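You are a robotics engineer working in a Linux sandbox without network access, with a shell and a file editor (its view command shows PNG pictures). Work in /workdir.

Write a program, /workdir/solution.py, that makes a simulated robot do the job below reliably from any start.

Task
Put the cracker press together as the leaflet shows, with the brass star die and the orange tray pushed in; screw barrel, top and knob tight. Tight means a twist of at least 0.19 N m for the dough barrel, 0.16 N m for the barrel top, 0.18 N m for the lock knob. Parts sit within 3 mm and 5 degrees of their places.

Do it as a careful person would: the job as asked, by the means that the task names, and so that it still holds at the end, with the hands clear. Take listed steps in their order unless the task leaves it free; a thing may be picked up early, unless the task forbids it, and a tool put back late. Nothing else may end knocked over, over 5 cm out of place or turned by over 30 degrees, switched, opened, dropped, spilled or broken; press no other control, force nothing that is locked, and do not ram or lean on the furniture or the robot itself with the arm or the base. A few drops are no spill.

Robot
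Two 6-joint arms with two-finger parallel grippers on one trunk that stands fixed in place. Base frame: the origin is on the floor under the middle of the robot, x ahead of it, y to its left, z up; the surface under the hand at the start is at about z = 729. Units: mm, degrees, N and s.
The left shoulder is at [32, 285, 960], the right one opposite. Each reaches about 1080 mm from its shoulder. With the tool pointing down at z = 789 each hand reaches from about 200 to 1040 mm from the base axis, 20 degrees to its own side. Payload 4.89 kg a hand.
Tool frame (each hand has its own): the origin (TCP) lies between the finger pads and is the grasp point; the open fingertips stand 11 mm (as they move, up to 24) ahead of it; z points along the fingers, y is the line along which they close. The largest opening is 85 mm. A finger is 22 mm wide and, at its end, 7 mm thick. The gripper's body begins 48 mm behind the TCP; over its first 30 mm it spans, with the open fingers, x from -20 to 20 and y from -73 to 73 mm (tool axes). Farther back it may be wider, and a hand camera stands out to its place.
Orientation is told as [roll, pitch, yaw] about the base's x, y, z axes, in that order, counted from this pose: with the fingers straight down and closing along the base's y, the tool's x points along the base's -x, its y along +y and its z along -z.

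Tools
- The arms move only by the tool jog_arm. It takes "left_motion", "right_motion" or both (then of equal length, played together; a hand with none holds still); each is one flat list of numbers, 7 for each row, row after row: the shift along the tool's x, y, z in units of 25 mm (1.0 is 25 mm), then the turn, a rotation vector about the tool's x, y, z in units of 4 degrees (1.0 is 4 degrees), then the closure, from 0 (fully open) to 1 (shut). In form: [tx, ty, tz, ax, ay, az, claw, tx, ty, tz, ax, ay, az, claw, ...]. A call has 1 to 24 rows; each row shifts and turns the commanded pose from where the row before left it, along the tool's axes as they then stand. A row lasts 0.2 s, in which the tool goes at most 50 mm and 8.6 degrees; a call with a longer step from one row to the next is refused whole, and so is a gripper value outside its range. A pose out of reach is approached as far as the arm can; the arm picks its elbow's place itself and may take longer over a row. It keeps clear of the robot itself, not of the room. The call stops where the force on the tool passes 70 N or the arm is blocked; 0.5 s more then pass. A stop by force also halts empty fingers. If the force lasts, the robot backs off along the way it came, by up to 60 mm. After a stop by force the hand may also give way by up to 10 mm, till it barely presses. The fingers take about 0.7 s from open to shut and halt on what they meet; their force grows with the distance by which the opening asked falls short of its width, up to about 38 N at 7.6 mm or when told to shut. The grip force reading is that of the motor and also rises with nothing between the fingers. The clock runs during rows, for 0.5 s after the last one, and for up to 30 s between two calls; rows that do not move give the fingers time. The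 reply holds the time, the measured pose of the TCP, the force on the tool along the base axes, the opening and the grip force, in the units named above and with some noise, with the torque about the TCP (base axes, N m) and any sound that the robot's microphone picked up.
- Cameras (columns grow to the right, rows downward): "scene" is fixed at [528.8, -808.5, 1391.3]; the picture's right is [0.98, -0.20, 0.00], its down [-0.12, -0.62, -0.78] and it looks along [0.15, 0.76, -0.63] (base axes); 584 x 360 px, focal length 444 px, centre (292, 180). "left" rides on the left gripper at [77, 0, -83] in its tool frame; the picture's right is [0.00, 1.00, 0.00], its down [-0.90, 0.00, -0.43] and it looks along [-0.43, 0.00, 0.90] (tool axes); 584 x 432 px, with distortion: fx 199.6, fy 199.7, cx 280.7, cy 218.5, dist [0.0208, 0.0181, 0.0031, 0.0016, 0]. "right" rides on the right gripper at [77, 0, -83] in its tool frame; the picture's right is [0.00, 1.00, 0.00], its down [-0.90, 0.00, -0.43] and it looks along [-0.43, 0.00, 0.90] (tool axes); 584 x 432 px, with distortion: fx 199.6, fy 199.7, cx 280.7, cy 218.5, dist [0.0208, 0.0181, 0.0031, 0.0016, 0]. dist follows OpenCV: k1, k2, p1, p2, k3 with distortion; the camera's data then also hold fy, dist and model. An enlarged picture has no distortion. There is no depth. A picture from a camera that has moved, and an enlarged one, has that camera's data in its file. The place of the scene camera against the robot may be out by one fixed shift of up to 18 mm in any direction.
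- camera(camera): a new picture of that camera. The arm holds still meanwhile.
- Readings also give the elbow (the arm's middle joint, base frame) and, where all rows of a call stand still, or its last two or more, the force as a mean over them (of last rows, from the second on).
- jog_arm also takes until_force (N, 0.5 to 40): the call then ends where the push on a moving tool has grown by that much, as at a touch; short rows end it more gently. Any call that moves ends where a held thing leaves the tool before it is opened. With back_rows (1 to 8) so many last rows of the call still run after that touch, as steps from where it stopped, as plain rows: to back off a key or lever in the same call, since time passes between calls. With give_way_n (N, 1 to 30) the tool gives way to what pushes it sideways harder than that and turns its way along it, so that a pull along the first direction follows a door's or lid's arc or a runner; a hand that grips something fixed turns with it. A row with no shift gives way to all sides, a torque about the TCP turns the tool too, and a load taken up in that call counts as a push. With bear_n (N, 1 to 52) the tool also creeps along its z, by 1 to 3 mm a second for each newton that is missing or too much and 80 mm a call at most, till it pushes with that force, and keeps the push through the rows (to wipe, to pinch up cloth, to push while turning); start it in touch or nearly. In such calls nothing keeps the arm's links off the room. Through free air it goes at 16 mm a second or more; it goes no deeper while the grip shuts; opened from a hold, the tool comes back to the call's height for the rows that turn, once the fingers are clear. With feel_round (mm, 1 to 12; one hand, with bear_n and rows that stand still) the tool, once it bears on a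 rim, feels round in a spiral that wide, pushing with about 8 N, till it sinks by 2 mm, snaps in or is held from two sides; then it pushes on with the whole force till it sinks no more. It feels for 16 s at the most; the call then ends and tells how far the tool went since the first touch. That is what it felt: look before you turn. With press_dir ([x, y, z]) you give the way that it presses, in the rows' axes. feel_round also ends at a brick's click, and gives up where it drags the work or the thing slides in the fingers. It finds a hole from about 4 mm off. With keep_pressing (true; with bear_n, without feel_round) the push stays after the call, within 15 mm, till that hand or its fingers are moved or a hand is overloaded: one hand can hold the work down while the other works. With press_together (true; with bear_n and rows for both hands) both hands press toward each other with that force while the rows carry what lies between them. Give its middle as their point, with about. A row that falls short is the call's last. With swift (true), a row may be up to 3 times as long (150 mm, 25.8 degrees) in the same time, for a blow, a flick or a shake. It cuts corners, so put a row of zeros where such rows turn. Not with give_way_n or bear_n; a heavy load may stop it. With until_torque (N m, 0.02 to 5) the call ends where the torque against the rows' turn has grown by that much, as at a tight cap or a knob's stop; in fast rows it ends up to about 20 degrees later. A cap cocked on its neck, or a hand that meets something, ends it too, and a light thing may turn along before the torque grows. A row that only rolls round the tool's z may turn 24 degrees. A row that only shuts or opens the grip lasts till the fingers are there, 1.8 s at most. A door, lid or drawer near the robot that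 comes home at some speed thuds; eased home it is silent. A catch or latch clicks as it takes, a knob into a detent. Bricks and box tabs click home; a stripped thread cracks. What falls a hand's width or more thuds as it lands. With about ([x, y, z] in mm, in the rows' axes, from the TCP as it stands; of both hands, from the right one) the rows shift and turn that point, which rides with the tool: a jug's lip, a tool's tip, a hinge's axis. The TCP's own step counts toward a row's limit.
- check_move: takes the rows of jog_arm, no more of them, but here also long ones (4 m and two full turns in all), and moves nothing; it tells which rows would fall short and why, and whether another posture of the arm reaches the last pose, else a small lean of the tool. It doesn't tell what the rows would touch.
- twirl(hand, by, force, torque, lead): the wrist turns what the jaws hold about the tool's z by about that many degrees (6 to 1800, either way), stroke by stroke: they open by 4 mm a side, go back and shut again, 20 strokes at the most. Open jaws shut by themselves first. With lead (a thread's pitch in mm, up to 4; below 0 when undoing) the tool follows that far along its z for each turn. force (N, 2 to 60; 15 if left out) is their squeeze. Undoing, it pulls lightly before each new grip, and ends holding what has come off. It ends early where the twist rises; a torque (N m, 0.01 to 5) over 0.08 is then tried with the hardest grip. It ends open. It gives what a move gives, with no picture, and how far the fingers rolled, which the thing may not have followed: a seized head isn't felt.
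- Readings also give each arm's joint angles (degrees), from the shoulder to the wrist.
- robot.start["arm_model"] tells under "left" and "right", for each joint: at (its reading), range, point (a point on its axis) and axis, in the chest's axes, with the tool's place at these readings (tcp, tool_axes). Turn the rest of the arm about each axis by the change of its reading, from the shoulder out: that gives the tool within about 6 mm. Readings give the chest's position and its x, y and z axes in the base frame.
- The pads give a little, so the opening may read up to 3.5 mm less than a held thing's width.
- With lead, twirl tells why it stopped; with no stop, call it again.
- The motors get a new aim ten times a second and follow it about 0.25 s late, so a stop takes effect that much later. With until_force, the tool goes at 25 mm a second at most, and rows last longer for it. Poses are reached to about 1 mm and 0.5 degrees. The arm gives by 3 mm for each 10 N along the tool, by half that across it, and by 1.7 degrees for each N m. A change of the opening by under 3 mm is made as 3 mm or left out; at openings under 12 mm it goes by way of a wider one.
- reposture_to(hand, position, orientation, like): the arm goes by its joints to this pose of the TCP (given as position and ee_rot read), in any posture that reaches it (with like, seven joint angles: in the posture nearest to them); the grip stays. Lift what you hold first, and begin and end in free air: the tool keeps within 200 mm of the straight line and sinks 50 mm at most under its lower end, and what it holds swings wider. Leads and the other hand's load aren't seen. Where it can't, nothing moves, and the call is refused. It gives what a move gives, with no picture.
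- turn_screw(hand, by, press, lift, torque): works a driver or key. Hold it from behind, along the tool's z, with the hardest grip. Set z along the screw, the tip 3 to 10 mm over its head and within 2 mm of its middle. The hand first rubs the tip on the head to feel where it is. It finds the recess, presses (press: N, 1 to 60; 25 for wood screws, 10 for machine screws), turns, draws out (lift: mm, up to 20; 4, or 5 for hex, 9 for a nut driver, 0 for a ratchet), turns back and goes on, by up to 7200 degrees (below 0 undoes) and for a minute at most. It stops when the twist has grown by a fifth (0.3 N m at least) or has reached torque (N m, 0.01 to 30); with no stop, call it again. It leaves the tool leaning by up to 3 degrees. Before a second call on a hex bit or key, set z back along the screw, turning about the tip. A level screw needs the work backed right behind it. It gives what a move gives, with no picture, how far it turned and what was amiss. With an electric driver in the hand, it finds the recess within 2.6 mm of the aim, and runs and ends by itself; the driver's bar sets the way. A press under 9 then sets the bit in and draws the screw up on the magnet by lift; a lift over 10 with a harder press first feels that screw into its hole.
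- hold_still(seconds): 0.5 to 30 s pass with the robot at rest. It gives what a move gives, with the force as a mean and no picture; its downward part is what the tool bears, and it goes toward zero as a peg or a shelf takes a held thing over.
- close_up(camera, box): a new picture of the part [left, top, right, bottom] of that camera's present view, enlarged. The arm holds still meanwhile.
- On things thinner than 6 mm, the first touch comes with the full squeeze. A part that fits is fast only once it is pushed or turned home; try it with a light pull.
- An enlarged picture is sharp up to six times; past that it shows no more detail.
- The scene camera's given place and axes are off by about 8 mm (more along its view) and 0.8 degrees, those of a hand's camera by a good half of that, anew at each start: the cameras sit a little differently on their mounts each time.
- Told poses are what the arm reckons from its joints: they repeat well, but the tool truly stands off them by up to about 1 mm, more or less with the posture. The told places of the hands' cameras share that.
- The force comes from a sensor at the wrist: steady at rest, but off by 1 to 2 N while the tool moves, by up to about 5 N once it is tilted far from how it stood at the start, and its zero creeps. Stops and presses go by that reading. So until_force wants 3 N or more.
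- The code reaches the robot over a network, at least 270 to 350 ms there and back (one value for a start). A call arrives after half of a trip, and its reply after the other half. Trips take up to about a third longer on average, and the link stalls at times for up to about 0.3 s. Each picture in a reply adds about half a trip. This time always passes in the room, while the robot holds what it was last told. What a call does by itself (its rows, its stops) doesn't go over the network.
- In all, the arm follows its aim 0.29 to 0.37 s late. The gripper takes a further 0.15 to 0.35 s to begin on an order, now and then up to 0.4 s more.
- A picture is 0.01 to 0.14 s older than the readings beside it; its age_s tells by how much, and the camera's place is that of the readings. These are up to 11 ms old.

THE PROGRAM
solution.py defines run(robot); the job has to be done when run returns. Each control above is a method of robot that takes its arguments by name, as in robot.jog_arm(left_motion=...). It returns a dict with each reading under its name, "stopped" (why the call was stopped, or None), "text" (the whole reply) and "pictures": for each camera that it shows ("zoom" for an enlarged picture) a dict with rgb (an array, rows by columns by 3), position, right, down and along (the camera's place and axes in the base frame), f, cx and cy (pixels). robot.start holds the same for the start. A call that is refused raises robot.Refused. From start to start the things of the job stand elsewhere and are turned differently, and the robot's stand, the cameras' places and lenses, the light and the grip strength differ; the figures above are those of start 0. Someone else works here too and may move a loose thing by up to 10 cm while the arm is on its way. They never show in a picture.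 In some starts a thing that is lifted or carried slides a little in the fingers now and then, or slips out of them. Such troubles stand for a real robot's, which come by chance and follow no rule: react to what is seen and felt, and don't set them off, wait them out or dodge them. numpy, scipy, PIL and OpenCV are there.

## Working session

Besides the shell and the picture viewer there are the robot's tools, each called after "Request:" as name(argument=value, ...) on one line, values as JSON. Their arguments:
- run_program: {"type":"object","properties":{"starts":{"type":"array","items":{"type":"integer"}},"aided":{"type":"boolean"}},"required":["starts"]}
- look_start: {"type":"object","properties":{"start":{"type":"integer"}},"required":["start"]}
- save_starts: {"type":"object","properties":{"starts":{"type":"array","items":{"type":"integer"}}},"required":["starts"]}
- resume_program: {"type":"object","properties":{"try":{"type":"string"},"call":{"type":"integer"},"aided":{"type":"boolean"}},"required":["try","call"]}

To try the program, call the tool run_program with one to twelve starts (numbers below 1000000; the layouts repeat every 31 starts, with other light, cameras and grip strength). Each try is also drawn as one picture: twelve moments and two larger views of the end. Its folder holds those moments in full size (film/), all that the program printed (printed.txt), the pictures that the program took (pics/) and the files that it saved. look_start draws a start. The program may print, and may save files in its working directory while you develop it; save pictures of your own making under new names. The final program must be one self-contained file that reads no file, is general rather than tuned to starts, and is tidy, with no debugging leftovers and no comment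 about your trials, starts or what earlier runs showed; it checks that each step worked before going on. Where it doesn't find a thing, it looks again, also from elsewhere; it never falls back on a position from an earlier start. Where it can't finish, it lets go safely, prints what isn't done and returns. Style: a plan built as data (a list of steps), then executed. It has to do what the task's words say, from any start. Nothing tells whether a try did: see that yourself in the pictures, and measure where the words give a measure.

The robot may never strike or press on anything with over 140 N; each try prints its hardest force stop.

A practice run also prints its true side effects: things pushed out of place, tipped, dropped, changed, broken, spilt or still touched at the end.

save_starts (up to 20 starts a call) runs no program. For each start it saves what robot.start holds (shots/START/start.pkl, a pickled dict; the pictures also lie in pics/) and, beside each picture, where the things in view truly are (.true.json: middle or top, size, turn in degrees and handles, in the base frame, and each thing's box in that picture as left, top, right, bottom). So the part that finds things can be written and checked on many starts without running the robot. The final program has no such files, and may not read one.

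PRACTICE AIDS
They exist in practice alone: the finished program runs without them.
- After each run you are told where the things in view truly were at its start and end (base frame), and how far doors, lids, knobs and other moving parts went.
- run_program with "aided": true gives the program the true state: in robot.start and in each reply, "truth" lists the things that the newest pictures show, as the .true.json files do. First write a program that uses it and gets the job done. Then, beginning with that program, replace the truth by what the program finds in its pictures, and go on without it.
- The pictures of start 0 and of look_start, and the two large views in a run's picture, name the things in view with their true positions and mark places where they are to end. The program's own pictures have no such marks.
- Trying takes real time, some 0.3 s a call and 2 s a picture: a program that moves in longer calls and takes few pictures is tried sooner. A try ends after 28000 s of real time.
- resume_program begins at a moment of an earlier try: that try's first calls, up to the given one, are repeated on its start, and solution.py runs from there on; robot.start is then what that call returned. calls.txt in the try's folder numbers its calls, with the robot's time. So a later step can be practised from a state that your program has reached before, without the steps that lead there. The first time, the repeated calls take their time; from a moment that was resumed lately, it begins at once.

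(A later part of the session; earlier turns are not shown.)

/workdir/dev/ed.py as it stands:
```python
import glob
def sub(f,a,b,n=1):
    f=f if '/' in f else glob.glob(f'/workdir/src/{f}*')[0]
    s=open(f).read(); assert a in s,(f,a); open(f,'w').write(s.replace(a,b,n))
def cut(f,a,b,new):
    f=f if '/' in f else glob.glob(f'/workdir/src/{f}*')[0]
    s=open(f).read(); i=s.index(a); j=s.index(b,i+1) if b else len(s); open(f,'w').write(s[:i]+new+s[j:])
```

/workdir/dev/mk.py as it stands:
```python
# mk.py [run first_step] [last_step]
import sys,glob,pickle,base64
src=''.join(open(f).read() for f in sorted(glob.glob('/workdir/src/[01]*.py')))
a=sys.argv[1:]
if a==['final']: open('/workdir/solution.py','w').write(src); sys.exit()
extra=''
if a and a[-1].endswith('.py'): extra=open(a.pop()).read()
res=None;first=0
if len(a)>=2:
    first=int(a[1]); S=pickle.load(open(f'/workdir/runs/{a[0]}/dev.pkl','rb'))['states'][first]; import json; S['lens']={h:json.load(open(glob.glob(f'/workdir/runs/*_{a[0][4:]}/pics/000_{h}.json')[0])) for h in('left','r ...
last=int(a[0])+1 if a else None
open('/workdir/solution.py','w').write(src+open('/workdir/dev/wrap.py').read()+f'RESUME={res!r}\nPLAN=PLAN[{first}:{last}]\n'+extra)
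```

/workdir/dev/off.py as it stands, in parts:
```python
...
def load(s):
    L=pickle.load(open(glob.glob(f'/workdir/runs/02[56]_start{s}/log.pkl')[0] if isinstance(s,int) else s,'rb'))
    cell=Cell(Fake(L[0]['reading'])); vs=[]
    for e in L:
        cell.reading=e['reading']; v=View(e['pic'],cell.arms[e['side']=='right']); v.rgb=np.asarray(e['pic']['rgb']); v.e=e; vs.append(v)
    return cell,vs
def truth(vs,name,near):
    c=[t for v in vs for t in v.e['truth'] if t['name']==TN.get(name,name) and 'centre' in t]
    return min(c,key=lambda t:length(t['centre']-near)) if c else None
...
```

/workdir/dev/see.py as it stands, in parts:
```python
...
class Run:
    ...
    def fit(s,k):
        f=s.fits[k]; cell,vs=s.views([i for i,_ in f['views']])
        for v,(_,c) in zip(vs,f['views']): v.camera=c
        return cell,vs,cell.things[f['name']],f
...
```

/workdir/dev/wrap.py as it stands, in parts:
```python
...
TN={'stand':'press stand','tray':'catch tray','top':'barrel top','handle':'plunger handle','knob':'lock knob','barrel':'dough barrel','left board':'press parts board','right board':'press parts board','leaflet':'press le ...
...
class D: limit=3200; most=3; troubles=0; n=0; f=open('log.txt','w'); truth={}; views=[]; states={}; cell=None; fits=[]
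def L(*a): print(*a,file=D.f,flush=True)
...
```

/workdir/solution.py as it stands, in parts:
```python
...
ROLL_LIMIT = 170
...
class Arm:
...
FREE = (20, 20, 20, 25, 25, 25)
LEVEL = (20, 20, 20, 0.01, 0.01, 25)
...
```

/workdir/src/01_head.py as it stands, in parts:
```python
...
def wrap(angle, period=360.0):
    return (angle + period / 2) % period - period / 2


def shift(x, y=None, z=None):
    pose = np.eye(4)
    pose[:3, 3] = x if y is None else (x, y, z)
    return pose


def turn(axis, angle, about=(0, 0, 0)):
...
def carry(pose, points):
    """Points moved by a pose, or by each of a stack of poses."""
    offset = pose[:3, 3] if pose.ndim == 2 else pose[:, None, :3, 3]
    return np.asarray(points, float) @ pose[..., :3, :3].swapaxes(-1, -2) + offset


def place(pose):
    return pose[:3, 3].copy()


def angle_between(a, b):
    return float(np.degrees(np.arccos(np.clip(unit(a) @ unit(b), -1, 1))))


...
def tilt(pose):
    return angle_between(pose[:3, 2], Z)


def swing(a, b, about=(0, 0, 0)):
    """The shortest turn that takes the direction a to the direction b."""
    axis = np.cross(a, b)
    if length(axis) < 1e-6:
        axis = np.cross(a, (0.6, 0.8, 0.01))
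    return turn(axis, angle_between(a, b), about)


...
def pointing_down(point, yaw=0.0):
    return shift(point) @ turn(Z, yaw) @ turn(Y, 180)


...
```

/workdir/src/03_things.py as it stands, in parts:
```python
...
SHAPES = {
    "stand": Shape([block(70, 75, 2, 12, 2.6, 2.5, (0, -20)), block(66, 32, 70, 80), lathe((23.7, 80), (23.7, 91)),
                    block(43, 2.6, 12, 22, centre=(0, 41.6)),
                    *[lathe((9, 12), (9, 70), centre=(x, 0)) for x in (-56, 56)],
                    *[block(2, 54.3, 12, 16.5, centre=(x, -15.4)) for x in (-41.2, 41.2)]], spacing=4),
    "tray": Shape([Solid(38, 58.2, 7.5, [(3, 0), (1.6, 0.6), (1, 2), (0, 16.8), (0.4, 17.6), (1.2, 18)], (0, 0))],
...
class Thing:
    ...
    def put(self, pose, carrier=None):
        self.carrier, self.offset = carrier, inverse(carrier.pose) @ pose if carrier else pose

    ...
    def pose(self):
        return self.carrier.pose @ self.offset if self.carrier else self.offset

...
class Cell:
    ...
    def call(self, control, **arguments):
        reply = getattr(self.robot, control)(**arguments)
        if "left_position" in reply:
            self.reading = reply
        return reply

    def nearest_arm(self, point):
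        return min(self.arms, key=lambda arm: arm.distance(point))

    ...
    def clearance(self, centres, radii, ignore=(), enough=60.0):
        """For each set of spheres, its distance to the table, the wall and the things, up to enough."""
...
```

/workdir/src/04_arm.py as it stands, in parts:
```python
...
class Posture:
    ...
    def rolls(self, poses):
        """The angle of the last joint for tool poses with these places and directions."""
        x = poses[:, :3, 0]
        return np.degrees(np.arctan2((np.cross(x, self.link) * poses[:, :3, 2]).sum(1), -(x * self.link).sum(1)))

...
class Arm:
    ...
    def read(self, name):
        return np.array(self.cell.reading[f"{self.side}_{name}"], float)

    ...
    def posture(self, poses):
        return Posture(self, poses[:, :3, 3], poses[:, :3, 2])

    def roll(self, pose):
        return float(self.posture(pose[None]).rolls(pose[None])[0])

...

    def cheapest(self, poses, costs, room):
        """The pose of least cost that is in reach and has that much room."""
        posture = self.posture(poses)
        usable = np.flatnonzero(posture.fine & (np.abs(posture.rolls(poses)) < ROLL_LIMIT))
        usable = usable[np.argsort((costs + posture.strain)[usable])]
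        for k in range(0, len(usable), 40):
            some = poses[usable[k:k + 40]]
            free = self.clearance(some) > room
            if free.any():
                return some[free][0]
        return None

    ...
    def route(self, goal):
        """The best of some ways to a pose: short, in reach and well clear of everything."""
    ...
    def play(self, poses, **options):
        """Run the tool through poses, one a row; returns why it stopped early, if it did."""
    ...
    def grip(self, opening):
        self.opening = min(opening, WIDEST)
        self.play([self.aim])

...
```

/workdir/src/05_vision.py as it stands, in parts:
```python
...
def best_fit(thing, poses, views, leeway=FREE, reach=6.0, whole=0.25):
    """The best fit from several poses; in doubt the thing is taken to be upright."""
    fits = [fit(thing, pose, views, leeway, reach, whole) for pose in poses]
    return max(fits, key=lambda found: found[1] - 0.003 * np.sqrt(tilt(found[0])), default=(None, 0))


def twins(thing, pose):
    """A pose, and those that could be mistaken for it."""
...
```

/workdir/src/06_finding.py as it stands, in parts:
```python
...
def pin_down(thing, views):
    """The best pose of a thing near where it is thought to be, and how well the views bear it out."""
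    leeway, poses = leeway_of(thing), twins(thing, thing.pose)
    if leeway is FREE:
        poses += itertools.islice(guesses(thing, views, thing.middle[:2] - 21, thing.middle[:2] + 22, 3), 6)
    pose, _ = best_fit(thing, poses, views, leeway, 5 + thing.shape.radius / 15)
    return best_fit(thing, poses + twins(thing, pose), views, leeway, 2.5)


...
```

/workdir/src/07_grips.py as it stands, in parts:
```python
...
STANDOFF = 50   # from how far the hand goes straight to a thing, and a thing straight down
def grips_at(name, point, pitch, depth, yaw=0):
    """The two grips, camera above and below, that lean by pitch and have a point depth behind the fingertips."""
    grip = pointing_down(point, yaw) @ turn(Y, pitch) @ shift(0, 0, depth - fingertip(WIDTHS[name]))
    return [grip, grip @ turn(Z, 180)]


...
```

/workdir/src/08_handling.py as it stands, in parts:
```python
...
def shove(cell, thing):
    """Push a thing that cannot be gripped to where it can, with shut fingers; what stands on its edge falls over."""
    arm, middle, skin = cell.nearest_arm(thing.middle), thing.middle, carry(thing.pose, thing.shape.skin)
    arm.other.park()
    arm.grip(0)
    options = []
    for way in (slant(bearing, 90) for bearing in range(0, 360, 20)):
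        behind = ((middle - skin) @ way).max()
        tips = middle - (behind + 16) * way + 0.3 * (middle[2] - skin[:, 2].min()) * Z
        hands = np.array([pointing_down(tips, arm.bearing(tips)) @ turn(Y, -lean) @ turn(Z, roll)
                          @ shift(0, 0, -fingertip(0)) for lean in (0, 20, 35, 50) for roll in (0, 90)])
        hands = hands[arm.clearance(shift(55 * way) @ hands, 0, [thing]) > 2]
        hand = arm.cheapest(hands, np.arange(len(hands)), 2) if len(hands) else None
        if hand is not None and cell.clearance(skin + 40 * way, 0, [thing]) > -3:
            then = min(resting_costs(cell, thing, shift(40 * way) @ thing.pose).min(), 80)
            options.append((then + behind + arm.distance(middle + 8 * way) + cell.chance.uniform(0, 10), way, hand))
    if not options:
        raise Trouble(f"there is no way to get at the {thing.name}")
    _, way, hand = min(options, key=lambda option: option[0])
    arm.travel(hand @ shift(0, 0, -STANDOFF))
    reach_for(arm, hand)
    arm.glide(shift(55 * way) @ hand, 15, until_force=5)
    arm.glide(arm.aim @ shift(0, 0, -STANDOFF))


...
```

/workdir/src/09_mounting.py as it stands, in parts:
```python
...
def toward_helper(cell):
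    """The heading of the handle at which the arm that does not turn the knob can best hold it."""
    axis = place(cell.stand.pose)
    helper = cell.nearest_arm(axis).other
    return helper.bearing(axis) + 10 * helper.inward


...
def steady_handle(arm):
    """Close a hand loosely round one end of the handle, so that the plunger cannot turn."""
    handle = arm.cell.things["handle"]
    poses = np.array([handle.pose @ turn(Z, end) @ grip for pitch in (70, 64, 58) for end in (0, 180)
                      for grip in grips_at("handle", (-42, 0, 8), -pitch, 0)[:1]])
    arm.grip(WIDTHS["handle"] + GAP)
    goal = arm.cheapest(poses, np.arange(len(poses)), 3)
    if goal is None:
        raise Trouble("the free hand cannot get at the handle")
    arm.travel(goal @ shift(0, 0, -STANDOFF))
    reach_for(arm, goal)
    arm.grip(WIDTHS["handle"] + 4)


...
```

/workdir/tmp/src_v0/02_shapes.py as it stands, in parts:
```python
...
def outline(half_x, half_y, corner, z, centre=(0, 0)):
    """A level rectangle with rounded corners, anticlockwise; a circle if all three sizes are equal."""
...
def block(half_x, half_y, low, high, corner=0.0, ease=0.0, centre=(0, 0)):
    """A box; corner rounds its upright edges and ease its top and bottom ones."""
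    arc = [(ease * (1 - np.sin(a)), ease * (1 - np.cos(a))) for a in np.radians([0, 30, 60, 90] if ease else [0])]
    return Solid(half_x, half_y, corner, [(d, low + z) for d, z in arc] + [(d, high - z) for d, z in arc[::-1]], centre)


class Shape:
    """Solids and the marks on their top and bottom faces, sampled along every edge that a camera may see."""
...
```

```bash
cd /workdir && cat > tmp/t.py <<'E'
__name__='x'
exec(open('/workdir/dev/see.py').read())
C=[]
for r in sorted(glob.glob('runs/03[6-9]_*')):
    try: R=Run(r[5:])
    except Exception: continue
    for k,f in enumerate(R.fits):
        if f['name']=='handle' and f['q']>0.55 and (f['tag'] in('confirm','study') or f['tag']=='pin_down' and R.fits[k-1]['name']=='handle' or f['tag']=='take' and len(f['views'])==3):
            cell,vs,th,f=R.fit(k)
            if f['tag']=='take':
                for v in vs[:2]: v.doubt=2
            t=vs[-1].truth['plunger handle']
            C.append((th,f,vs,np.array(t['centre']),t['tilt']))
print(len(C))
sq=lambda z,n=1:[outline(4.6,4.6,0,z)]*n
def ev(tag,sh):
    o=[]
    for th,f,vs,c,tl in C:
        th.shape=sh; pose,q=fit(th,f['pose'],vs,FREE,2); pose,q=fit(th,pose,vs,FREE,2); o.append((abs(90-angle_between(pose[:3,1],Z)),q,(carry(pose,sh.middle)-c)[2],tl))
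    o=np.array(o); z=o[:,3]%180==0; print(tag,o[z].mean(0)[:3],np.sort(o[z,0])[-5:],o[~z,0],flush=True)
ev('now',SHAPES['handle'])
ev('sq3',Shape([block(58,12,0,16,3.1,3)],sq(16,3),sq(0,3)))
ev('hub',Shape([block(58,12,0,16,3.1,3),block(6.6,12,0,16)],sq(16),sq(0)))
ev('hub sq3',Shape([block(58,12,0,16,3.1,3),block(6.6,12,0,16)],sq(16,3),sq(0,3)))
ev('r2.5',Shape([block(58,12,0,16,2.6,2.5)],sq(16),sq(0)))
ev('r3.5',Shape([block(58,12,0,16,3.6,3.5)],sq(16),sq(0)))
E
python tmp/t.py
```

```text
55
now [4.77 0.8  0.64] [ 5.52 43.23 43.23 43.33 43.58] [29.92 29.99 30.27 30.23 13.06 13.08  2.19  5.31  3.96  3.41]
sq3 [4.78 0.77 0.55] [ 5.36 43.19 43.27 43.32 43.48] [29.69 29.82 30.01 29.94 13.12 13.12  2.07  1.89  2.92  2.52]
hub [4.69 0.73 0.51] [ 4.59 42.96 43.03 43.07 43.09] [29.84 29.88 30.6  30.61 12.9  13.05  1.13  5.32  3.18  2.86]
hub sq3 [4.85 0.71 0.45] [ 6.15 43.01 43.03 43.05 43.09] [29.73 29.79 30.47 30.53 12.98 13.07  2.06  5.36  2.65  2.31]
r2.5 [4.94 0.8  0.13] [ 4.74 43.75 43.88 44.1  44.12] [31.18 31.19 31.69 31.73 13.   12.99  0.89  5.89  2.61  2.46]
r3.5 [5.41 0.78 1.13] [ 6.05 42.28 42.37 42.6  42.64] [28.82 28.82 28.95 28.9  13.2  13.16  2.85  2.36  3.48  4.38]
```

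```bash
cd /workdir && cat > tmp/t.py <<'E'
__name__='x'
exec(open('/workdir/dev/see.py').read())
import collections
S=collections.defaultdict(list)
for r in sorted(glob.glob('runs/03[6-9]_*')):
    try: R=Run(r[5:])
    except Exception: continue
    for k,f in enumerate(R.fits):
        if f['name']!='stand' and f['q']>0.55 and (f['tag'] in('study',) or f['tag']=='pin_down' and R.fits[k-1]['name']==f['name']) and abs(wrap(tilt(f['pose']),180))<8:
            cell,vs,th,f=R.fit(k)
            t=vs[-1].truth[TN.get(th.name,th.name)]
            pose,q=fit(th,f['pose'],vs,FREE,2.5)
            lv=fit(th,swing(pose[:3,2],Z*np.sign(pose[2,2]),carry(pose,th.shape.middle))@pose,vs,LEVEL,2.5)
            S[th.name,t['tilt']%180].append(round(100*(q-lv[1])))
for k in sorted(S): print(k,sorted(S[k]))
E
python tmp/t.py
```

```text
('barrel', 0) [1]
('handle', 0) [-4, -3, 0, 0, 0, 0, 0, 0, 0, 0, 0, 1, 1, 2, 2, 3]
('handle', 6) [33]
('handle', 7) [19]
('knob', 0) [0, 0, 0, 0, 0, 0, 0, 0, 0, 0, 0, 0, 0, 0, 1, 1]
('plunger', 0) [0, 0, 0, 0, 0, 0, 0, 0, 0, 0, 0, 0, 0, 0, 0, 0, 0, 0, 0, 0, 0, 1, 1, 1]
('star die', 0) [0, 0, 0, 0, 0, 0, 0, 0, 0, 0, 0, 0, 0, 0, 0, 0, 0, 0, 0, 0, 0, 0, 1]
('top', 0) [0, 0, 0, 0, 0, 0, 0, 0, 0, 0, 0, 0, 0, 0, 0, 0, 1]
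('tray', 0) [-6, -5, -1, -1, -1, -1, -1, 0, 0, 0, 0, 0, 0, 0, 0, 0, 1, 1, 1, 1, 1, 1, 1, 1, 1, 2, 2, 2, 2, 3, 6, 6]
```

```bash
cd /workdir && cat > tmp/e.py <<'E'
exec(open('/workdir/dev/ed.py').read())
sub('06','''    return best_fit(thing, poses + twins(thing, pose), views, leeway, 2.5)
''','''    pose, quality = best_fit(thing, poses + twins(thing, pose), views, leeway, 2.5)
    upright = swing(pose[:3, 2], np.copysign(Z, pose[2, 2]), carry(pose, thing.shape.middle)) @ pose
    rival = fit(thing, upright, views, LEVEL, 2.5)
    return rival if abs(wrap(tilt(pose), 180)) < 8 and rival[1] > quality - 0.05 else (pose, quality)
''')
E
python tmp/e.py; cat > dev/sh.py <<'E'
# feasibility of steady_handle over axis places and handle headings
__name__='x'
exec(open('/workdir/dev/see.py').read())
R=Run('039_start137'); cell=R.cell(R.D['states'][11]); st=cell.stand; P0=st.pose.copy(); L0=cell.things['leaflet'].pose.copy()
cell.left_wall=700
for y in range(-240,241,60):
    row=''
    for x in range(640,900,40):
        st.put(shift(x-P0[0,3],y-P0[1,3],0)@P0); cell.things['leaflet'].put(shift(0,y-P0[1,3],0)@L0)
        arm=cell.nearest_arm(place(st.pose)); c=carry(st.pose,249*Z)
        if arm.posture(pointing_down(c+46*Z)[None]).stretch>0.984: continue
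        p=pointing_down(c); p=p@turn(Z,-110-arm.roll(p)); h=arm.other
        def setp(a,p):
            cell.reading[a.side+'_position']=place(p); cell.reading[a.side+'_ee_rot']=Rotation.from_matrix((p@turn(Y,180))[:3,:3]).as_euler('xyz',degrees=True); a.aim=p; cell.reading[a.side+'_width']=38
        setp(arm,p); setp(h,pointing_down((430,-400*h.inward,1080)))
        for d in(-25,0,25):
            hd=cell.things['handle']; hd.put(shift(carry(st.pose,205.5*Z))@turn(Z,toward_helper(cell)+d),st)
            poses=np.array([hd.pose@turn(Z,end)@g for pitch in(70,64,58) for end in(0,180) for g in grips_at('handle',(-42,0,8),-pitch,0)[:1]])
            g=h.cheapest(poses,np.arange(6),3)
            if g is None: row+=' --'; continue
            try: h.route(g@shift(0,0,-50))
            except Trouble: row+=' nr'; continue
            setp(h,g); room=arm.clearance(np.array([p@turn(Z,a) for a in range(0,360,15)]),40,[st]).min(); setp(h,pointing_down((430,-400*h.inward,1080)))
            row+=f' {angle_between(g[:3,2],-Z):.0f}/{room:.0f}'
        row+=' |'
    print(y,row)
E
python dev/sh.py; N=1 B=2 timeout 550 python dev/mc.py
```

```text
-240  70/27 70/28 70/27 | 70/27 70/28 70/27 | 70/27 70/27 70/28 | 70/27 70/27 70/28 | 70/28 70/27 70/28 | 70/28 70/27 70/27 | 70/28 70/27 70/27 |
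-180  70/28 70/27 70/27 | 70/27 70/28 70/27 | 70/27 70/28 70/27 | 70/27 70/27 70/28 | 70/27 70/27 70/28 | 70/28 70/27 70/28 |
-120  70/28 70/27 70/27 | 70/28 70/28 70/27 | 70/27 70/28 70/27 | 70/27 70/28 70/28 | 70/27 70/27 70/28 | 70/27 70/27 70/28 |
-60  70/28 70/27 70/28 | 70/28 70/27 70/27 | 70/28 70/28 70/27 | 70/27 70/28 70/27 | 70/27 70/28 70/28 |
0  70/27 nr 70/27 | 70/28 70/27 70/27 | 70/28 70/27 70/28 | 70/27 70/27 70/28 |
60  70/28 70/28 70/27 | 70/28 70/27 70/27 | 70/28 70/27 70/28 | 70/27 70/27 70/28 | 70/27 70/28 70/28 |
120  70/28 70/27 70/27 | 70/28 70/27 70/28 | 70/27 70/27 70/28 | 70/27 70/28 70/28 | 70/27 70/28 70/27 | 70/27 70/28 70/27 |
180  70/28 70/27 70/27 | 70/27 70/27 70/28 | 70/27 70/27 70/28 | 70/27 70/28 70/27 | 70/27 70/28 70/27 | 70/28 70/28 70/27 |
240  70/27 70/27 70/28 | 70/27 70/27 70/28 | 70/27 70/28 70/27 | 70/27 70/28 70/27 | 70/28 70/28 70/27 | 70/28 70/27 70/27 | 70/28 70/27 70/27 |
tray 0 0/16 fail; ok e.g. [' l25/15', ' l0/10']
tray 180 16/16 fail; ok e.g. []
      0  FAIL takes 0 d910 on1 near leaflet 45
      1  FAIL takes 0 d798 on1 near plunger 40
star die 0 1/16 fail; ok e.g. [' r12/8', ' l0/7']
      13  FAIL takes 0 d736 on0 near stand -5
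star die 90 5/16 fail; ok e.g. [' l48/77>t0 r0/7', ' l132/119>t90 l24/34']
      1  FAIL takes 0 d979 on0 near leaflet 7
      3  FAIL takes 0 d782 on1 near plunger 48
barrel 94 1/16 fail; ok e.g. [' r90/43>t94 r45/23', ' r75/30']
      0  FAIL takes 0 d999 on0 near leaflet -1
plunger 97 0/16 fail; ok e.g. [' l45/32>t0 r15/6', ' l60/31>t0 l0/4']
top 0 0/16 fail; ok e.g. [' r0/8', ' l0/7']
top 90 2/16 fail; ok e.g. [' r135/58>t90 r45/22', ' r45/22']
      5  FAIL takes 0 d845 on0 near stand 13
      13  FAIL takes 0 d871 on0 near stand 11
top 160 0/16 fail; ok e.g. [' r135/53>t90 l45/22', ' r135/53>t90 r45/22']
top 180 0/16 fail; ok e.g. [' r135/61>t90 r45/22', ' r135/61>t90 r45/22']
handle 0 0/16 fail; ok e.g. [' r0/8', ' l0/7']
handle 90 16/16 fail; ok e.g. []
      0  FAIL takes 0 d635 on1 near knob 7
      1  FAIL takes 0 d749 on1 near stand 95
knob 0 0/16 fail; ok e.g. [' r15/8', ' r15/8']
knob 90 0/16 fail; ok e.g. [' r58/68', ' r122/134>t90 l45/64']
knob 180 0/16 fail; ok e.g. [' r135/146>t90 r45/64', ' r135/146>t90 l45/64']
```

```bash
cd /workdir && sed -e 's/range(-240,241,60)/(0,)/; s/range(640,900,40)/(640,)/; s/for d in(-25,0,25)/for d in(-25,-10,0,10,25)/' dev/sh.py | sed "s/            try: h.route/            P=h.posture(np.array([g,g@shift(0,0,-50)])); print(d,h.side,P.fine,P.stretch,P.link,h.roll(g),h.roll(g@shift(0,0,-50)))\n            try: h.route/" > tmp/t.py; python tmp/t.py
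```

```text
-25 right [ True  True] [0.47 0.42] [[0.3  0.16 0.94]
 [0.3  0.17 0.94]] 2.462689358309835 2.774292706978799
-10 right [ True False] [0.45 0.39] [[0.34 0.11 0.93]
 [0.35 0.09 0.93]] -6.493360312223451 -7.401467553812403
0 right [ True False] [0.45 0.39] [[0.4  0.08 0.91]
 [0.42 0.05 0.91]] -13.38013599511562 -15.479637870290146
10 right [ True  True] [0.47 0.41] [[0.49 0.05 0.87]
 [0.54 0.01 0.84]] -22.12285793987946 -26.122081567870474
25 right [ True  True] [0.51 0.47] [[ 0.72  0.02  0.69]
 [ 0.81 -0.06  0.58]] -42.74893975814844 -52.13556104506256
0  70/27 nr nr 70/27 70/27 |
```

```bash
cd /workdir && cat > tmp/e.py <<'E'
exec(open('/workdir/dev/ed.py').read())
cut('04','    def cheapest(','        usable = usable[np.argsort','''    def cheapest(self, poses, costs, room, standoff=0):
        """The pose of least cost that is in reach, also from a standoff, and has that much room."""
        posture, before = self.posture(poses), self.posture(poses @ shift(0, 0, -standoff))
        usable = np.flatnonzero(posture.fine & before.fine & (np.abs(posture.rolls(poses)) < ROLL_LIMIT))
''')
sub('08','np.arange(len(hands)), 2)','np.arange(len(hands)), 2, STANDOFF)')
sub('09','np.arange(len(poses)), 3)','np.arange(len(poses)), 3, STANDOFF)')
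E
python tmp/e.py; cat > dev/drop.py <<'E'
D.limit=6000; D.most=6
_tv=Arm.travel; D.dropped=set(); D.rng=None
def tv(self,goal):
    if self.load and self.load.name not in D.dropped:
        D.rng=D.rng or np.random.default_rng(int(abs(sum(self.cell.robot.start['left_position']))*10)+int(self.cell.table*100))
        D.dropped.add(self.load.name); poses=self.route(goal); k=int(D.rng.integers(0,min(13,len(poses)-4))); o=self.opening
        if k: self.play(poses[:k])
        L('!! INJECT',self.load.name,k,self.load.middle-(0,0,self.cell.table))
        self.opening=min(85,self.span+10); self.play(poses[k:k+4]); self.play([self.aim]*2); self.grip(o)
    return _tv(self,goal)
Arm.travel=tv
E
python dev/mk.py dev/drop.py
```

```text
(no output)
```

Request:
run_program(starts=[168,158,159,161,162,163,164,169], aided=true)

```text
start 168: the program ran to its end; ended at 1239 s after 521 calls; force stops 0; side effects: none; picture: runs/040_start168/film.png
truly, at the start (base frame, mm): press stand middle [821.0, 63.0, 769.0], turned -80.0 degrees; catch tray middle [838.0, 389.0, 740.0], turned 61.0 degrees; star die middle [760.0, 189.0, 737.0], turned -131.0 degrees; plunger middle [1044.0, 418.0, 735.0], turned 90.0 degrees; plunger handle middle [763.0, -144.0, 739.0], turned 87.0 degrees; dough barrel middle [950.0, -173.0, 755.0], turned 18.0 degrees; barrel top middle [875.0, -102.0, 742.0], turned -56.0 degrees; lock knob middle [848.0, -200.0, 739.0], turned 52.0 degrees; ribbon die middle [739.0, 327.0, 737.0], turned -53.0 degrees; press parts board middle [837.0, 302.0, 727.0], turned -78.0 degrees; press parts board middle [822.0, -187.0, 727.0], turned -79.0 degrees; brown mailer left inner wall middle [803.0, -462.0, 724.0], turned to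 0.0 degrees (shut 90.0, open 0.0); brown mailer left front ear middle [718.0, -526.0, 724.0], turned to -0.0 degrees (shut 90.0, open 0.0)
truly, at the end (base frame, mm): press stand middle [805.0, 77.0, 769.0], turned -77.0 degrees; catch tray middle [806.0, 76.0, 744.0], turned -77.0 degrees; star die middle [825.0, 82.0, 817.0], turned 103.0 degrees; plunger middle [1044.0, 418.0, 735.0], turned 90.0 degrees; plunger handle middle [763.0, -144.0, 739.0], turned 87.0 degrees; dough barrel middle [1316.0, -222.0, 749.0], turned 175.0 degrees; barrel top middle [852.0, -68.0, 740.0], turned -45.0 degrees; lock knob middle [848.0, -200.0, 739.0], turned 52.0 degrees; press parts board middle [821.0, -186.0, 727.0], turned -79.0 degrees
truly, parts that move: brown mailer left inner wall turns from 90 (shut) to 0 (open) degrees: 0 at the start, 0 to 0 on the way, 0 at the end; brown mailer left front ear turns from 90 (shut) to 0 (open) degrees: -0 at the start, -0 to -0 on the way, -0 at the end; brown mailer left wall top turns from 90 (shut) to 0 (open) degrees: 0 at the start, 0 to 0 on the way, 0 at the end; brown mailer left outer wall turns from 90 (shut) to 0 (open) degrees: 0 at the start, 0 to 0 on the way, 0 at the end; brown mailer left back ear turns from 90 (shut) to 0 (open) degrees: 0 at the start, 0 to 0 on the way, 0 at the end; brown mailer left lid wing turns from 90 (shut) to 0 (open) degrees: 0 at the start, 0 to 0 on the way, 0 at the end
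slide the tray in: the tray slipped out of the fingers
lay the star die in the ring: the star die slipped out of the fingers
set the barrel on the ring: the barrel slipped out of the fingers
set the barrel on the ring: the barrel is not to be found
set the barrel on the ring: the barrel is not to be found
set the barrel on the ring: the barrel is not to be found
set the barrel on the ring: the barrel is not to be found
set the barrel on the ring: the barrel is not to be found
set the barrel on the ring: the barrel is not to be found
set the barrel on the ring: the barrel is not to be found
ABORT

start 158: the program ran to its end; ended at 2568 s after 997 calls; force stops 0; side effects: press piston was dropped, not set down; press die was dropped, not set down; press barrel was dropped, not set down; picture: runs/040_start158/film.png
truly, at the start (base frame, mm): press stand middle [828.0, 33.0, 773.0], turned -9.0 degrees; catch tray middle [852.0, 342.0, 744.0], turned 155.0 degrees; star die middle [736.0, 241.0, 742.0], turned -99.0 degrees; plunger middle [822.0, 193.0, 801.0], turned 101.0 degrees; plunger handle middle [604.0, -295.0, 743.0], turned 60.0 degrees; dough barrel middle [876.0, -252.0, 756.0], turned -118.0 degrees; barrel top middle [612.0, -168.0, 746.0], turned -108.0 degrees; lock knob middle [791.0, -305.0, 744.0], turned -9.0 degrees; ribbon die middle [677.0, 313.0, 742.0], turned -68.0 degrees; press parts board middle [764.0, 263.0, 731.0], turned -93.0 degrees; press parts board middle [726.0, -237.0, 731.0], turned -87.0 degrees; brown mailer left inner wall middle [695.0, -507.0, 729.0], turned to 0.0 degrees (shut 90.0, open 0.0)
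truly, at the end (base frame, mm): press stand middle [811.0, 45.0, 773.0], turned -9.0 degrees; catch tray middle [811.0, 46.0, 748.0], turned -9.0 degrees; star die middle [815.0, 65.0, 822.0], turned 51.0 degrees; plunger middle [815.0, 64.0, 894.0], turned -9.0 degrees; plunger handle middle [815.0, 64.0, 940.0], turned 170.0 degrees; dough barrel middle [815.0, 65.0, 858.0], turned -87.0 degrees; barrel top middle [815.0, 65.0, 907.0], turned -116.0 degrees; lock knob middle [815.0, 64.0, 957.0], turned 144.0 degrees; ribbon die middle [677.0, 313.0, 742.0], turned -68.0 degrees; brown mailer left front ear middle [609.0, -570.0, 729.0], turned to -0.0 degrees (shut 90.0, open 0.0)
truly, parts that move: brown mailer left inner wall turns from 90 (shut) to 0 (open) degrees: 0 at the start, 0 to 0 on the way, 0 at the end; brown mailer left front ear turns from 90 (shut) to 0 (open) degrees: -0 at the start, -0 to -0 on the way, -0 at the end; brown mailer left wall top turns from 90 (shut) to 0 (open) degrees: 0 at the start, 0 to 0 on the way, 0 at the end; brown mailer left outer wall turns from 90 (shut) to 0 (open) degrees: 0 at the start, 0 to 0 on the way, 0 at the end; brown mailer left back ear turns from 90 (shut) to 0 (open) degrees: 0 at the start, 0 to 0 on the way, 0 at the end; brown mailer left lid wing turns from 90 (shut) to 0 (open) degrees: 0 at the start, 0 to 0 on the way, 0 at the end; brown mailer lid turns from 90 (shut) to 0 (open) degrees: -0 at the start, -0 to -0 on the way, -0 at the end; brown mailer back wall turns from 90 (shut) to 0 (open) degrees: -0 at the start, -0 to -0 on the way, -0 at the end
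slide the tray in: the tray slipped out of the fingers
lay the star die in the ring: the star die slipped out of the fingers
set the barrel on the ring: the barrel slipped out of the fingers
put the plunger in the barrel: the plunger slipped out of the fingers
set the top on the barrel: the top slipped out of the fingers
put the handle on the shank: the handle slipped out of the fingers
set the knob on the stud: the knob slipped out of the fingers
The press is assembled.

start 159: the program ran to its end; ended at 1159 s after 497 calls; force stops 0; side effects: none; picture: runs/040_start159/film.png
truly, at the start (base frame, mm): press stand middle [838.0, 83.0, 783.0], turned -69.0 degrees; catch tray middle [870.0, 397.0, 754.0], turned 118.0 degrees; star die middle [645.0, 236.0, 752.0], turned 64.0 degrees; plunger middle [753.0, 402.0, 811.0], turned -121.0 degrees; plunger handle middle [662.0, -54.0, 753.0], turned 164.0 degrees; dough barrel middle [748.0, -255.0, 767.0], turned -83.0 degrees; barrel top middle [666.0, -192.0, 756.0], turned 8.0 degrees; lock knob middle [833.0, -242.0, 754.0], turned 94.0 degrees; ribbon die middle [673.0, 354.0, 752.0], turned -62.0 degrees; press parts board middle [765.0, 315.0, 741.0], turned -87.0 degrees; press parts board middle [779.0, -148.0, 741.0], turned -90.0 degrees; brown mailer left inner wall middle [741.0, -461.0, 739.0], turned to 0.0 degrees (shut 90.0, open 0.0); brown mailer left wall top middle [743.0, -490.0, 739.0], turned to 0.0 degrees (shut 90.0, open 0.0); brown mailer left front ear middle [658.0, -527.0, 739.0], turned to -0.0 degrees (shut 90.0, open 0.0)
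truly, at the end (base frame, mm): press stand middle [802.0, 84.0, 783.0], turned -67.0 degrees; catch tray middle [802.0, 84.0, 758.0], turned -68.0 degrees; star die middle [820.0, 91.0, 832.0], turned -127.0 degrees; plunger middle [753.0, 402.0, 811.0], turned -121.0 degrees; plunger handle middle [663.0, -51.0, 753.0], turned 163.0 degrees; dough barrel middle [762.0, -443.0, 764.0], turned 4.0 degrees; barrel top middle [667.0, -189.0, 756.0], turned 8.0 degrees; lock knob middle [834.0, -241.0, 754.0], turned 92.0 degrees; press parts board middle [780.0, -147.0, 741.0], turned -90.0 degrees; ribbon die middle [673.0, 354.0, 752.0], turned -62.0 degrees
truly, parts that move: brown mailer left inner wall turns from 90 (shut) to 0 (open) degrees: 0 at the start, 0 to 0.7 on the way, 0.7 at the end; brown mailer left wall top turns from 90 (shut) to 0 (open) degrees: 0 at the start, -0.2 to 0 on the way, -0.2 at the end; brown mailer left front ear turns from 90 (shut) to 0 (open) degrees: -0 at the start, -0 to -0 on the way, 0 at the end; brown mailer left outer wall turns from 90 (shut) to 0 (open) degrees: 0 at the start, 0 to 0 on the way, 0 at the end; brown mailer left back ear turns from 90 (shut) to 0 (open) degrees: 0 at the start, 0 to 0 on the way, 0 at the end; brown mailer left lid wing turns from 90 (shut) to 0 (open) degrees: 0 at the start, 0 to 0 on the way, 0 at the end; brown mailer back wall turns from 90 (shut) to 0 (open) degrees: -0 at the start, -0 to -0 on the way, -0 at the end
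slide the tray in: the tray slipped out of the fingers
lay the star die in the ring: the star die slipped out of the fingers
set the barrel on the ring: the barrel slipped out of the fingers
set the barrel on the ring: the barrel is not to be found
set the barrel on the ring: the barrel is not to be found
set the barrel on the ring: the barrel is not to be found
set the barrel on the ring: the barrel is not to be found
set the barrel on the ring: the barrel is not to be found
set the barrel on the ring: the barrel is not to be found
set the barrel on the ring: the barrel is not to be found
ABORT

start 161: the program ran to its end; ended at 2490 s after 970 calls; force stops 0; side effects: press barrel was dropped, not set down; press die was dropped, not set down; picture: runs/040_start161/film.png
truly, at the start (base frame, mm): press stand middle [806.0, -87.0, 773.0], turned -86.0 degrees; catch tray middle [913.0, 239.0, 743.0], turned 68.0 degrees; star die middle [616.0, 122.0, 741.0], turned 53.0 degrees; plunger middle [911.0, 149.0, 801.0], turned 105.0 degrees; plunger handle middle [582.0, -344.0, 743.0], turned 178.0 degrees; dough barrel middle [725.0, -274.0, 761.0], turned 48.0 degrees; barrel top middle [839.0, -355.0, 746.0], turned 22.0 degrees; lock knob middle [673.0, -392.0, 744.0], turned -96.0 degrees; ribbon die middle [704.0, 229.0, 742.0], turned -81.0 degrees; press parts board middle [702.0, -303.0, 731.0], turned -101.0 degrees; press parts board middle [778.0, 160.0, 731.0], turned -106.0 degrees; brown mailer left inner wall middle [651.0, -590.0, 729.0], turned to 0.0 degrees (shut 90.0, open 0.0); brown mailer left front ear middle [558.0, -643.0, 729.0], turned to -0.0 degrees (shut 90.0, open 0.0); brown mailer left wall top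 middle [648.0, -619.0, 729.0], turned to 0.0 degrees (shut 90.0, open 0.0); brown mailer left outer wall middle [645.0, -649.0, 729.0], turned to 0.0 degrees (shut 90.0, open 0.0); brown mailer left back ear middle [731.0, -660.0, 729.0], turned to 0.0 degrees (shut 90.0, open 0.0)
truly, at the end (base frame, mm): press stand middle [806.0, -87.0, 773.0], turned -86.0 degrees; catch tray middle [807.0, -87.0, 748.0], turned 94.0 degrees; star die middle [826.0, -85.0, 822.0], turned 34.0 degrees; plunger middle [826.0, -86.0, 894.0], turned 4.0 degrees; plunger handle middle [825.0, -86.0, 940.0], turned 95.0 degrees; dough barrel middle [826.0, -85.0, 858.0], turned -57.0 degrees; barrel top middle [826.0, -85.0, 907.0], turned -137.0 degrees; lock knob middle [826.0, -86.0, 957.0], turned -122.0 degrees; brown mailer left front ear middle [558.0, -643.0, 729.0], turned to -0.0 degrees (shut 90.0, open 0.0)
truly, parts that move: brown mailer left inner wall turns from 90 (shut) to 0 (open) degrees: 0 at the start, 0 to 0 on the way, 0 at the end; brown mailer left front ear turns from 90 (shut) to 0 (open) degrees: -0 at the start, -0 to -0 on the way, -0 at the end; brown mailer left wall top turns from 90 (shut) to 0 (open) degrees: 0 at the start, 0 to 0 on the way, 0 at the end; brown mailer left outer wall turns from 90 (shut) to 0 (open) degrees: 0 at the start, 0 to 0 on the way, 0 at the end; brown mailer left back ear turns from 90 (shut) to 0 (open) degrees: 0 at the start, 0 to 0 on the way, 0 at the end; brown mailer left lid wing turns from 90 (shut) to 0 (open) degrees: 0 at the start, 0 to 0 on the way, 0 at the end; brown mailer lid turns from 90 (shut) to 0 (open) degrees: -0 at the start, -0 to -0 on the way, -0 at the end; brown mailer tuck flap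 turns from 90 (shut) to 0 (open) degrees: -0 at the start, -0 to -0 on the way, -0 at the end
slide the tray in: the tray slipped out of the fingers
lay the star die in the ring: the star die slipped out of the fingers
set the barrel on the ring: the barrel slipped out of the fingers
set the barrel on the ring: the barrel has slid in the fingers
put the plunger in the barrel: the plunger slipped out of the fingers
set the top on the barrel: the top slipped out of the fingers
set the top on the barrel: the top slipped out of the fingers
put the handle on the shank: the handle slipped out of the fingers
set the knob on the stud: the knob slipped out of the fingers
The press is assembled.

start 162: the program ran to its end; ended at 2365 s after 926 calls; force stops 0; side effects: press piston was dropped, not set down; press die was dropped, not set down; picture: runs/040_start162/film.png
truly, at the start (base frame, mm): press stand middle [889.0, -59.0, 770.0], turned -90.0 degrees; catch tray middle [905.0, 258.0, 741.0], turned -47.0 degrees; star die middle [719.0, 89.0, 736.0], turned -30.0 degrees; plunger middle [976.0, 146.0, 798.0], turned -48.0 degrees; plunger handle middle [905.0, -215.0, 740.0], turned -146.0 degrees; dough barrel middle [733.0, -148.0, 750.0], turned 85.0 degrees; barrel top middle [930.0, -331.0, 743.0], turned 80.0 degrees; lock knob middle [712.0, -296.0, 741.0], turned -50.0 degrees; ribbon die middle [769.0, 215.0, 739.0], turned -59.0 degrees; press parts board middle [837.0, -295.0, 728.0], turned -95.0 degrees; press parts board middle [864.0, 180.0, 728.0], turned -84.0 degrees; brown mailer left inner wall middle [816.0, -591.0, 726.0], turned to 0.0 degrees (shut 90.0, open 0.0); brown mailer left front ear middle [728.0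, -652.0, 726.0], turned to -0.0 degrees (shut 90.0, open 0.0); brown mailer left wall top middle [815.0, -621.0, 726.0], turned to 0.0 degrees (shut 90.0, open 0.0); brown mailer left outer wall middle [815.0, -651.0, 726.0], turned to 0.0 degrees (shut 90.0, open 0.0)
truly, at the end (base frame, mm): press stand middle [823.0, -100.0, 770.0], turned -99.0 degrees; catch tray middle [823.0, -101.0, 745.0], turned -98.0 degrees; star die middle [842.0, -103.0, 819.0], turned -39.0 degrees; plunger middle [842.0, -103.0, 891.0], turned -100.0 degrees; plunger handle middle [842.0, -103.0, 937.0], turned -99.0 degrees; dough barrel middle [842.0, -103.0, 855.0], turned 163.0 degrees; barrel top middle [842.0, -103.0, 904.0], turned 22.0 degrees; lock knob middle [842.0, -103.0, 954.0], turned 122.0 degrees
truly, parts that move: brown mailer left inner wall turns from 90 (shut) to 0 (open) degrees: 0 at the start, 0 to 0 on the way, 0 at the end; brown mailer left front ear turns from 90 (shut) to 0 (open) degrees: -0 at the start, -0 to -0 on the way, -0 at the end; brown mailer left wall top turns from 90 (shut) to 0 (open) degrees: 0 at the start, 0 to 0 on the way, 0 at the end; brown mailer left outer wall turns from 90 (shut) to 0 (open) degrees: 0 at the start, 0 to 0 on the way, 0 at the end; brown mailer left back ear turns from 90 (shut) to 0 (open) degrees: 0 at the start, 0 to 0 on the way, 0 at the end; brown mailer left lid wing turns from 90 (shut) to 0 (open) degrees: 0 at the start, 0 to 0 on the way, 0 at the end; brown mailer front wall turns from 90 (shut) to 0 (open) degrees: 0 at the start, 0 to 0 on the way, 0 at the end; brown mailer back wall turns from 90 (shut) to 0 (open) degrees: -0 at the start, -0 to -0 on the way, -0 at the end
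slide the tray in: the barrel slipped out of the fingers
slide the tray in: the tray slipped out of the fingers
lay the star die in the ring: the star die slipped out of the fingers
put the plunger in the barrel: the plunger slipped out of the fingers
set the top on the barrel: the top slipped out of the fingers
put the handle on the shank: the handle slipped out of the fingers
set the knob on the stud: the knob slipped out of the fingers
The press is assembled.

start 163: the program ran to its end; ended at 2219 s after 852 calls; force stops 0; side effects: none; picture: runs/040_start163/film.png
truly, at the start (base frame, mm): press stand middle [837.0, 236.0, 774.0], turned -169.0 degrees; catch tray middle [721.0, 505.0, 745.0], turned -105.0 degrees; star die middle [835.0, 452.0, 742.0], turned -178.0 degrees; plunger middle [646.0, 222.0, 740.0], turned 1.0 degrees; plunger handle middle [744.0, 46.0, 744.0], turned 16.0 degrees; dough barrel middle [922.0, 14.0, 758.0], turned 41.0 degrees; barrel top middle [630.0, 100.0, 744.0], turned -87.0 degrees; lock knob middle [695.0, -97.0, 745.0], turned -39.0 degrees; ribbon die middle [599.0, 458.0, 743.0], turned -58.0 degrees; press parts board middle [694.0, 425.0, 732.0], turned -83.0 degrees; press parts board middle [775.0, 10.0, 732.0], turned -80.0 degrees
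truly, at the end (base frame, mm): press stand middle [837.0, 236.0, 774.0], turned -168.0 degrees; catch tray middle [837.0, 235.0, 749.0], turned -168.0 degrees; star die middle [842.0, 217.0, 823.0], turned 132.0 degrees; plunger middle [842.0, 216.0, 895.0], turned -170.0 degrees; plunger handle middle [842.0, 216.0, 941.0], turned -170.0 degrees; dough barrel middle [841.0, 217.0, 859.0], turned -123.0 degrees; barrel top middle [841.0, 217.0, 908.0], turned -54.0 degrees; lock knob middle [842.0, 216.0, 958.0], turned -169.0 degrees; ribbon die middle [597.0, 458.0, 743.0], turned -58.0 degrees; brown mailer left front ear middle [688.0, -383.0, 730.0], turned to -0.0 degrees (shut 90.0, open 0.0); press parts board middle [692.0, 424.0, 732.0], turned -83.0 degrees
truly, parts that move: brown mailer left front ear turns from 90 (shut) to 0 (open) degrees: -0 at the start, -0 to -0 on the way, -0 at the end; brown mailer left inner wall turns from 90 (shut) to 0 (open) degrees: 0 at the start, 0 to 0 on the way, 0 at the end; brown mailer left wall top turns from 90 (shut) to 0 (open) degrees: 0 at the start, 0 to 0 on the way, 0 at the end; brown mailer left outer wall turns from 90 (shut) to 0 (open) degrees: 0 at the start, 0 to 0 on the way, 0 at the end; brown mailer front wall turns from 90 (shut) to 0 (open) degrees: 0 at the start, 0 to 0 on the way, 0 at the end; brown mailer left back ear turns from 90 (shut) to 0 (open) degrees: 0 at the start, 0 to 0 on the way, 0 at the end; brown mailer left lid wing turns from 90 (shut) to 0 (open) degrees: 0 at the start, 0 to 0 on the way, 0 at the end
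slide the tray in: the tray slipped out of the fingers
lay the star die in the ring: the fingers did not close squarely on the star die
lay the star die in the ring: the fingers did not close squarely on the star die
lay the star die in the ring: the fingers did not close squarely on the star die
lay the star die in the ring: the star die slipped out of the fingers
set the barrel on the ring: the barrel slipped out of the fingers
put the plunger in the barrel: the plunger slipped out of the fingers
set the top on the barrel: the top slipped out of the fingers
put the handle on the shank: the handle slipped out of the fingers
set the knob on the stud: the knob slipped out of the fingers
The press is assembled.

start 164: the program ran to its end; ended at 2401 s after 942 calls; force stops 0; side effects: none; picture: runs/040_start164/film.png
truly, at the start (base frame, mm): press stand middle [734.0, -44.0, 776.0], turned -100.0 degrees; catch tray middle [859.0, 290.0, 747.0], turned -153.0 degrees; star die middle [731.0, 166.0, 744.0], turned 158.0 degrees; plunger middle [849.0, 161.0, 803.0], turned -176.0 degrees; plunger handle middle [697.0, -249.0, 746.0], turned -51.0 degrees; dough barrel middle [887.0, -174.0, 760.0], turned -164.0 degrees; barrel top middle [809.0, -271.0, 749.0], turned 56.0 degrees; lock knob middle [735.0, -346.0, 746.0], turned -65.0 degrees; press parts board middle [812.0, -252.0, 734.0], turned -94.0 degrees; ribbon die middle [741.0, 237.0, 744.0], turned -65.0 degrees; brown mailer left inner wall middle [755.0, -562.0, 731.0], turned to 0.0 degrees (shut 90.0, open 0.0); press parts board middle [831.0, 192.0, 734.0], turned -90.0 degrees; brown mailer left wall top middle [754.0, -592.0, 731.0], turned to 0.0 degrees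 (shut 90.0, open 0.0); brown mailer left front ear middle [667.0, -624.0, 731.0], turned to -0.0 degrees (shut 90.0, open 0.0); brown mailer left outer wall middle [754.0, -622.0, 731.0], turned to 0.0 degrees (shut 90.0, open 0.0)
truly, at the end (base frame, mm): press stand middle [734.0, -45.0, 776.0], turned -100.0 degrees; catch tray middle [734.0, -44.0, 751.0], turned 80.0 degrees; star die middle [754.0, -49.0, 824.0], turned -100.0 degrees; plunger middle [753.0, -49.0, 896.0], turned 168.0 degrees; plunger handle middle [753.0, -49.0, 943.0], turned 79.0 degrees; dough barrel middle [754.0, -48.0, 861.0], turned -132.0 degrees; barrel top middle [754.0, -48.0, 910.0], turned -25.0 degrees; lock knob middle [753.0, -49.0, 959.0], turned 40.0 degrees
truly, parts that move: brown mailer left inner wall turns from 90 (shut) to 0 (open) degrees: 0 at the start, 0 to 0 on the way, 0 at the end; brown mailer left wall top turns from 90 (shut) to 0 (open) degrees: 0 at the start, 0 to 0 on the way, 0 at the end; brown mailer left front ear turns from 90 (shut) to 0 (open) degrees: -0 at the start, -0 to -0 on the way, -0 at the end; brown mailer left outer wall turns from 90 (shut) to 0 (open) degrees: 0 at the start, 0 to 0 on the way, 0 at the end; brown mailer left back ear turns from 90 (shut) to 0 (open) degrees: 0 at the start, 0 to 0 on the way, 0 at the end; brown mailer left lid wing turns from 90 (shut) to 0 (open) degrees: 0 at the start, 0 to 0 on the way, 0 at the end; brown mailer front wall turns from 90 (shut) to 0 (open) degrees: 0 at the start, 0 to 0 on the way, 0 at the end; brown mailer back wall turns from 90 (shut) to 0 (open) degrees: -0 at the start, -0 to -0 on the way, -0 at the end
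slide the tray in: the tray slipped out of the fingers
slide the tray in: the right arm finds no free way
lay the star die in the ring: the star die slipped out of the fingers
set the barrel on the ring: the barrel slipped out of the fingers
put the plunger in the barrel: the plunger slipped out of the fingers
put the plunger in the barrel: the plunger slipped out of the fingers
put the plunger in the barrel: the plunger does not sit in its place
set the top on the barrel: the top slipped out of the fingers
put the handle on the shank: the handle slipped out of the fingers
set the knob on the stud: the knob slipped out of the fingers
The press is assembled.

start 169: the program ran to its end; ended at 1580 s after 658 calls; force stops 0; side effects: press die was dropped, not set down; press piston was dropped, not set down; picture: runs/040_start169/film.png
truly, at the start (base frame, mm): press stand middle [749.0, -15.0, 770.0], turned 165.0 degrees; catch tray middle [912.0, 297.0, 741.0], turned -103.0 degrees; star die middle [750.0, 109.0, 738.0], turned 4.0 degrees; plunger middle [809.0, 168.0, 797.0], turned -87.0 degrees; plunger handle middle [623.0, -249.0, 740.0], turned -110.0 degrees; dough barrel middle [847.0, -308.0, 754.0], turned 99.0 degrees; barrel top middle [758.0, -322.0, 743.0], turned 132.0 degrees; lock knob middle [604.0, -156.0, 740.0], turned -140.0 degrees; press parts board middle [720.0, -222.0, 728.0], turned -92.0 degrees; ribbon die middle [736.0, 244.0, 738.0], turned -62.0 degrees; brown mailer left inner wall middle [659.0, -537.0, 725.0], turned to 0.0 degrees (shut 90.0, open 0.0); brown mailer left wall top middle [656.0, -566.0, 725.0], turned to 0.0 degrees (shut 90.0, open 0.0); brown mailer left front ear middle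 [566.0, -590.0, 725.0], turned to -0.0 degrees (shut 90.0, open 0.0); press parts board middle [829.0, 204.0, 728.0], turned -87.0 degrees; brown mailer left outer wall middle [653.0, -596.0, 725.0], turned to 0.0 degrees (shut 90.0, open 0.0); brown mailer left back ear middle [739.0, -608.0, 725.0], turned to 0.0 degrees (shut 90.0, open 0.0)
truly, at the end (base frame, mm): press stand middle [658.0, -16.0, 770.0], turned 179.0 degrees; catch tray middle [659.0, -17.0, 745.0], turned 179.0 degrees; star die middle [657.0, -36.0, 818.0], turned 119.0 degrees; plunger middle [658.0, -36.0, 891.0], turned 178.0 degrees; plunger handle middle [623.0, -248.0, 740.0], turned -110.0 degrees; dough barrel middle [658.0, -36.0, 855.0], turned 101.0 degrees; barrel top middle [733.0, -673.0, 738.0], turned -30.0 degrees; lock knob middle [604.0, -156.0, 740.0], turned -140.0 degrees; press parts board middle [719.0, -222.0, 728.0], turned -92.0 degrees
truly, parts that move: brown mailer left inner wall turns from 90 (shut) to 0 (open) degrees: 0 at the start, 0 to 0 on the way, -0 at the end; brown mailer left wall top turns from 90 (shut) to 0 (open) degrees: 0 at the start, 0 to 0 on the way, 0 at the end; brown mailer left front ear turns from 90 (shut) to 0 (open) degrees: -0 at the start, -0 to -0 on the way, 0 at the end; brown mailer left outer wall turns from 90 (shut) to 0 (open) degrees: 0 at the start, 0 to 0 on the way, 0 at the end; brown mailer left back ear turns from 90 (shut) to 0 (open) degrees: 0 at the start, 0 to 0 on the way, 0 at the end; brown mailer left lid wing turns from 90 (shut) to 0 (open) degrees: 0 at the start, 0 to 0.1 on the way, 0.1 at the end; brown mailer back wall turns from 90 (shut) to 0 (open) degrees: -0 at the start, -0 to -0 on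 the way, 0 at the end; brown mailer lid turns from 90 (shut) to 0 (open) degrees: -0 at the start, -0 to 0.1 on the way, 0.1 at the end
slide the tray in: the tray slipped out of the fingers
lay the star die in the ring: the star die slipped out of the fingers
lay the star die in the ring: the right arm finds no free way
set the barrel on the ring: the barrel slipped out of the fingers
put the plunger in the barrel: the plunger slipped out of the fingers
set the top on the barrel: the top slipped out of the fingers
set the top on the barrel: the top is not to be found
set the top on the barrel: the top is not to be found
set the top on the barrel: the top is not to be found
set the top on the barrel: the top is not to be found
set the top on the barrel: the top is not to be found
set the top on the barrel: the top is not to be found
ABORT
```

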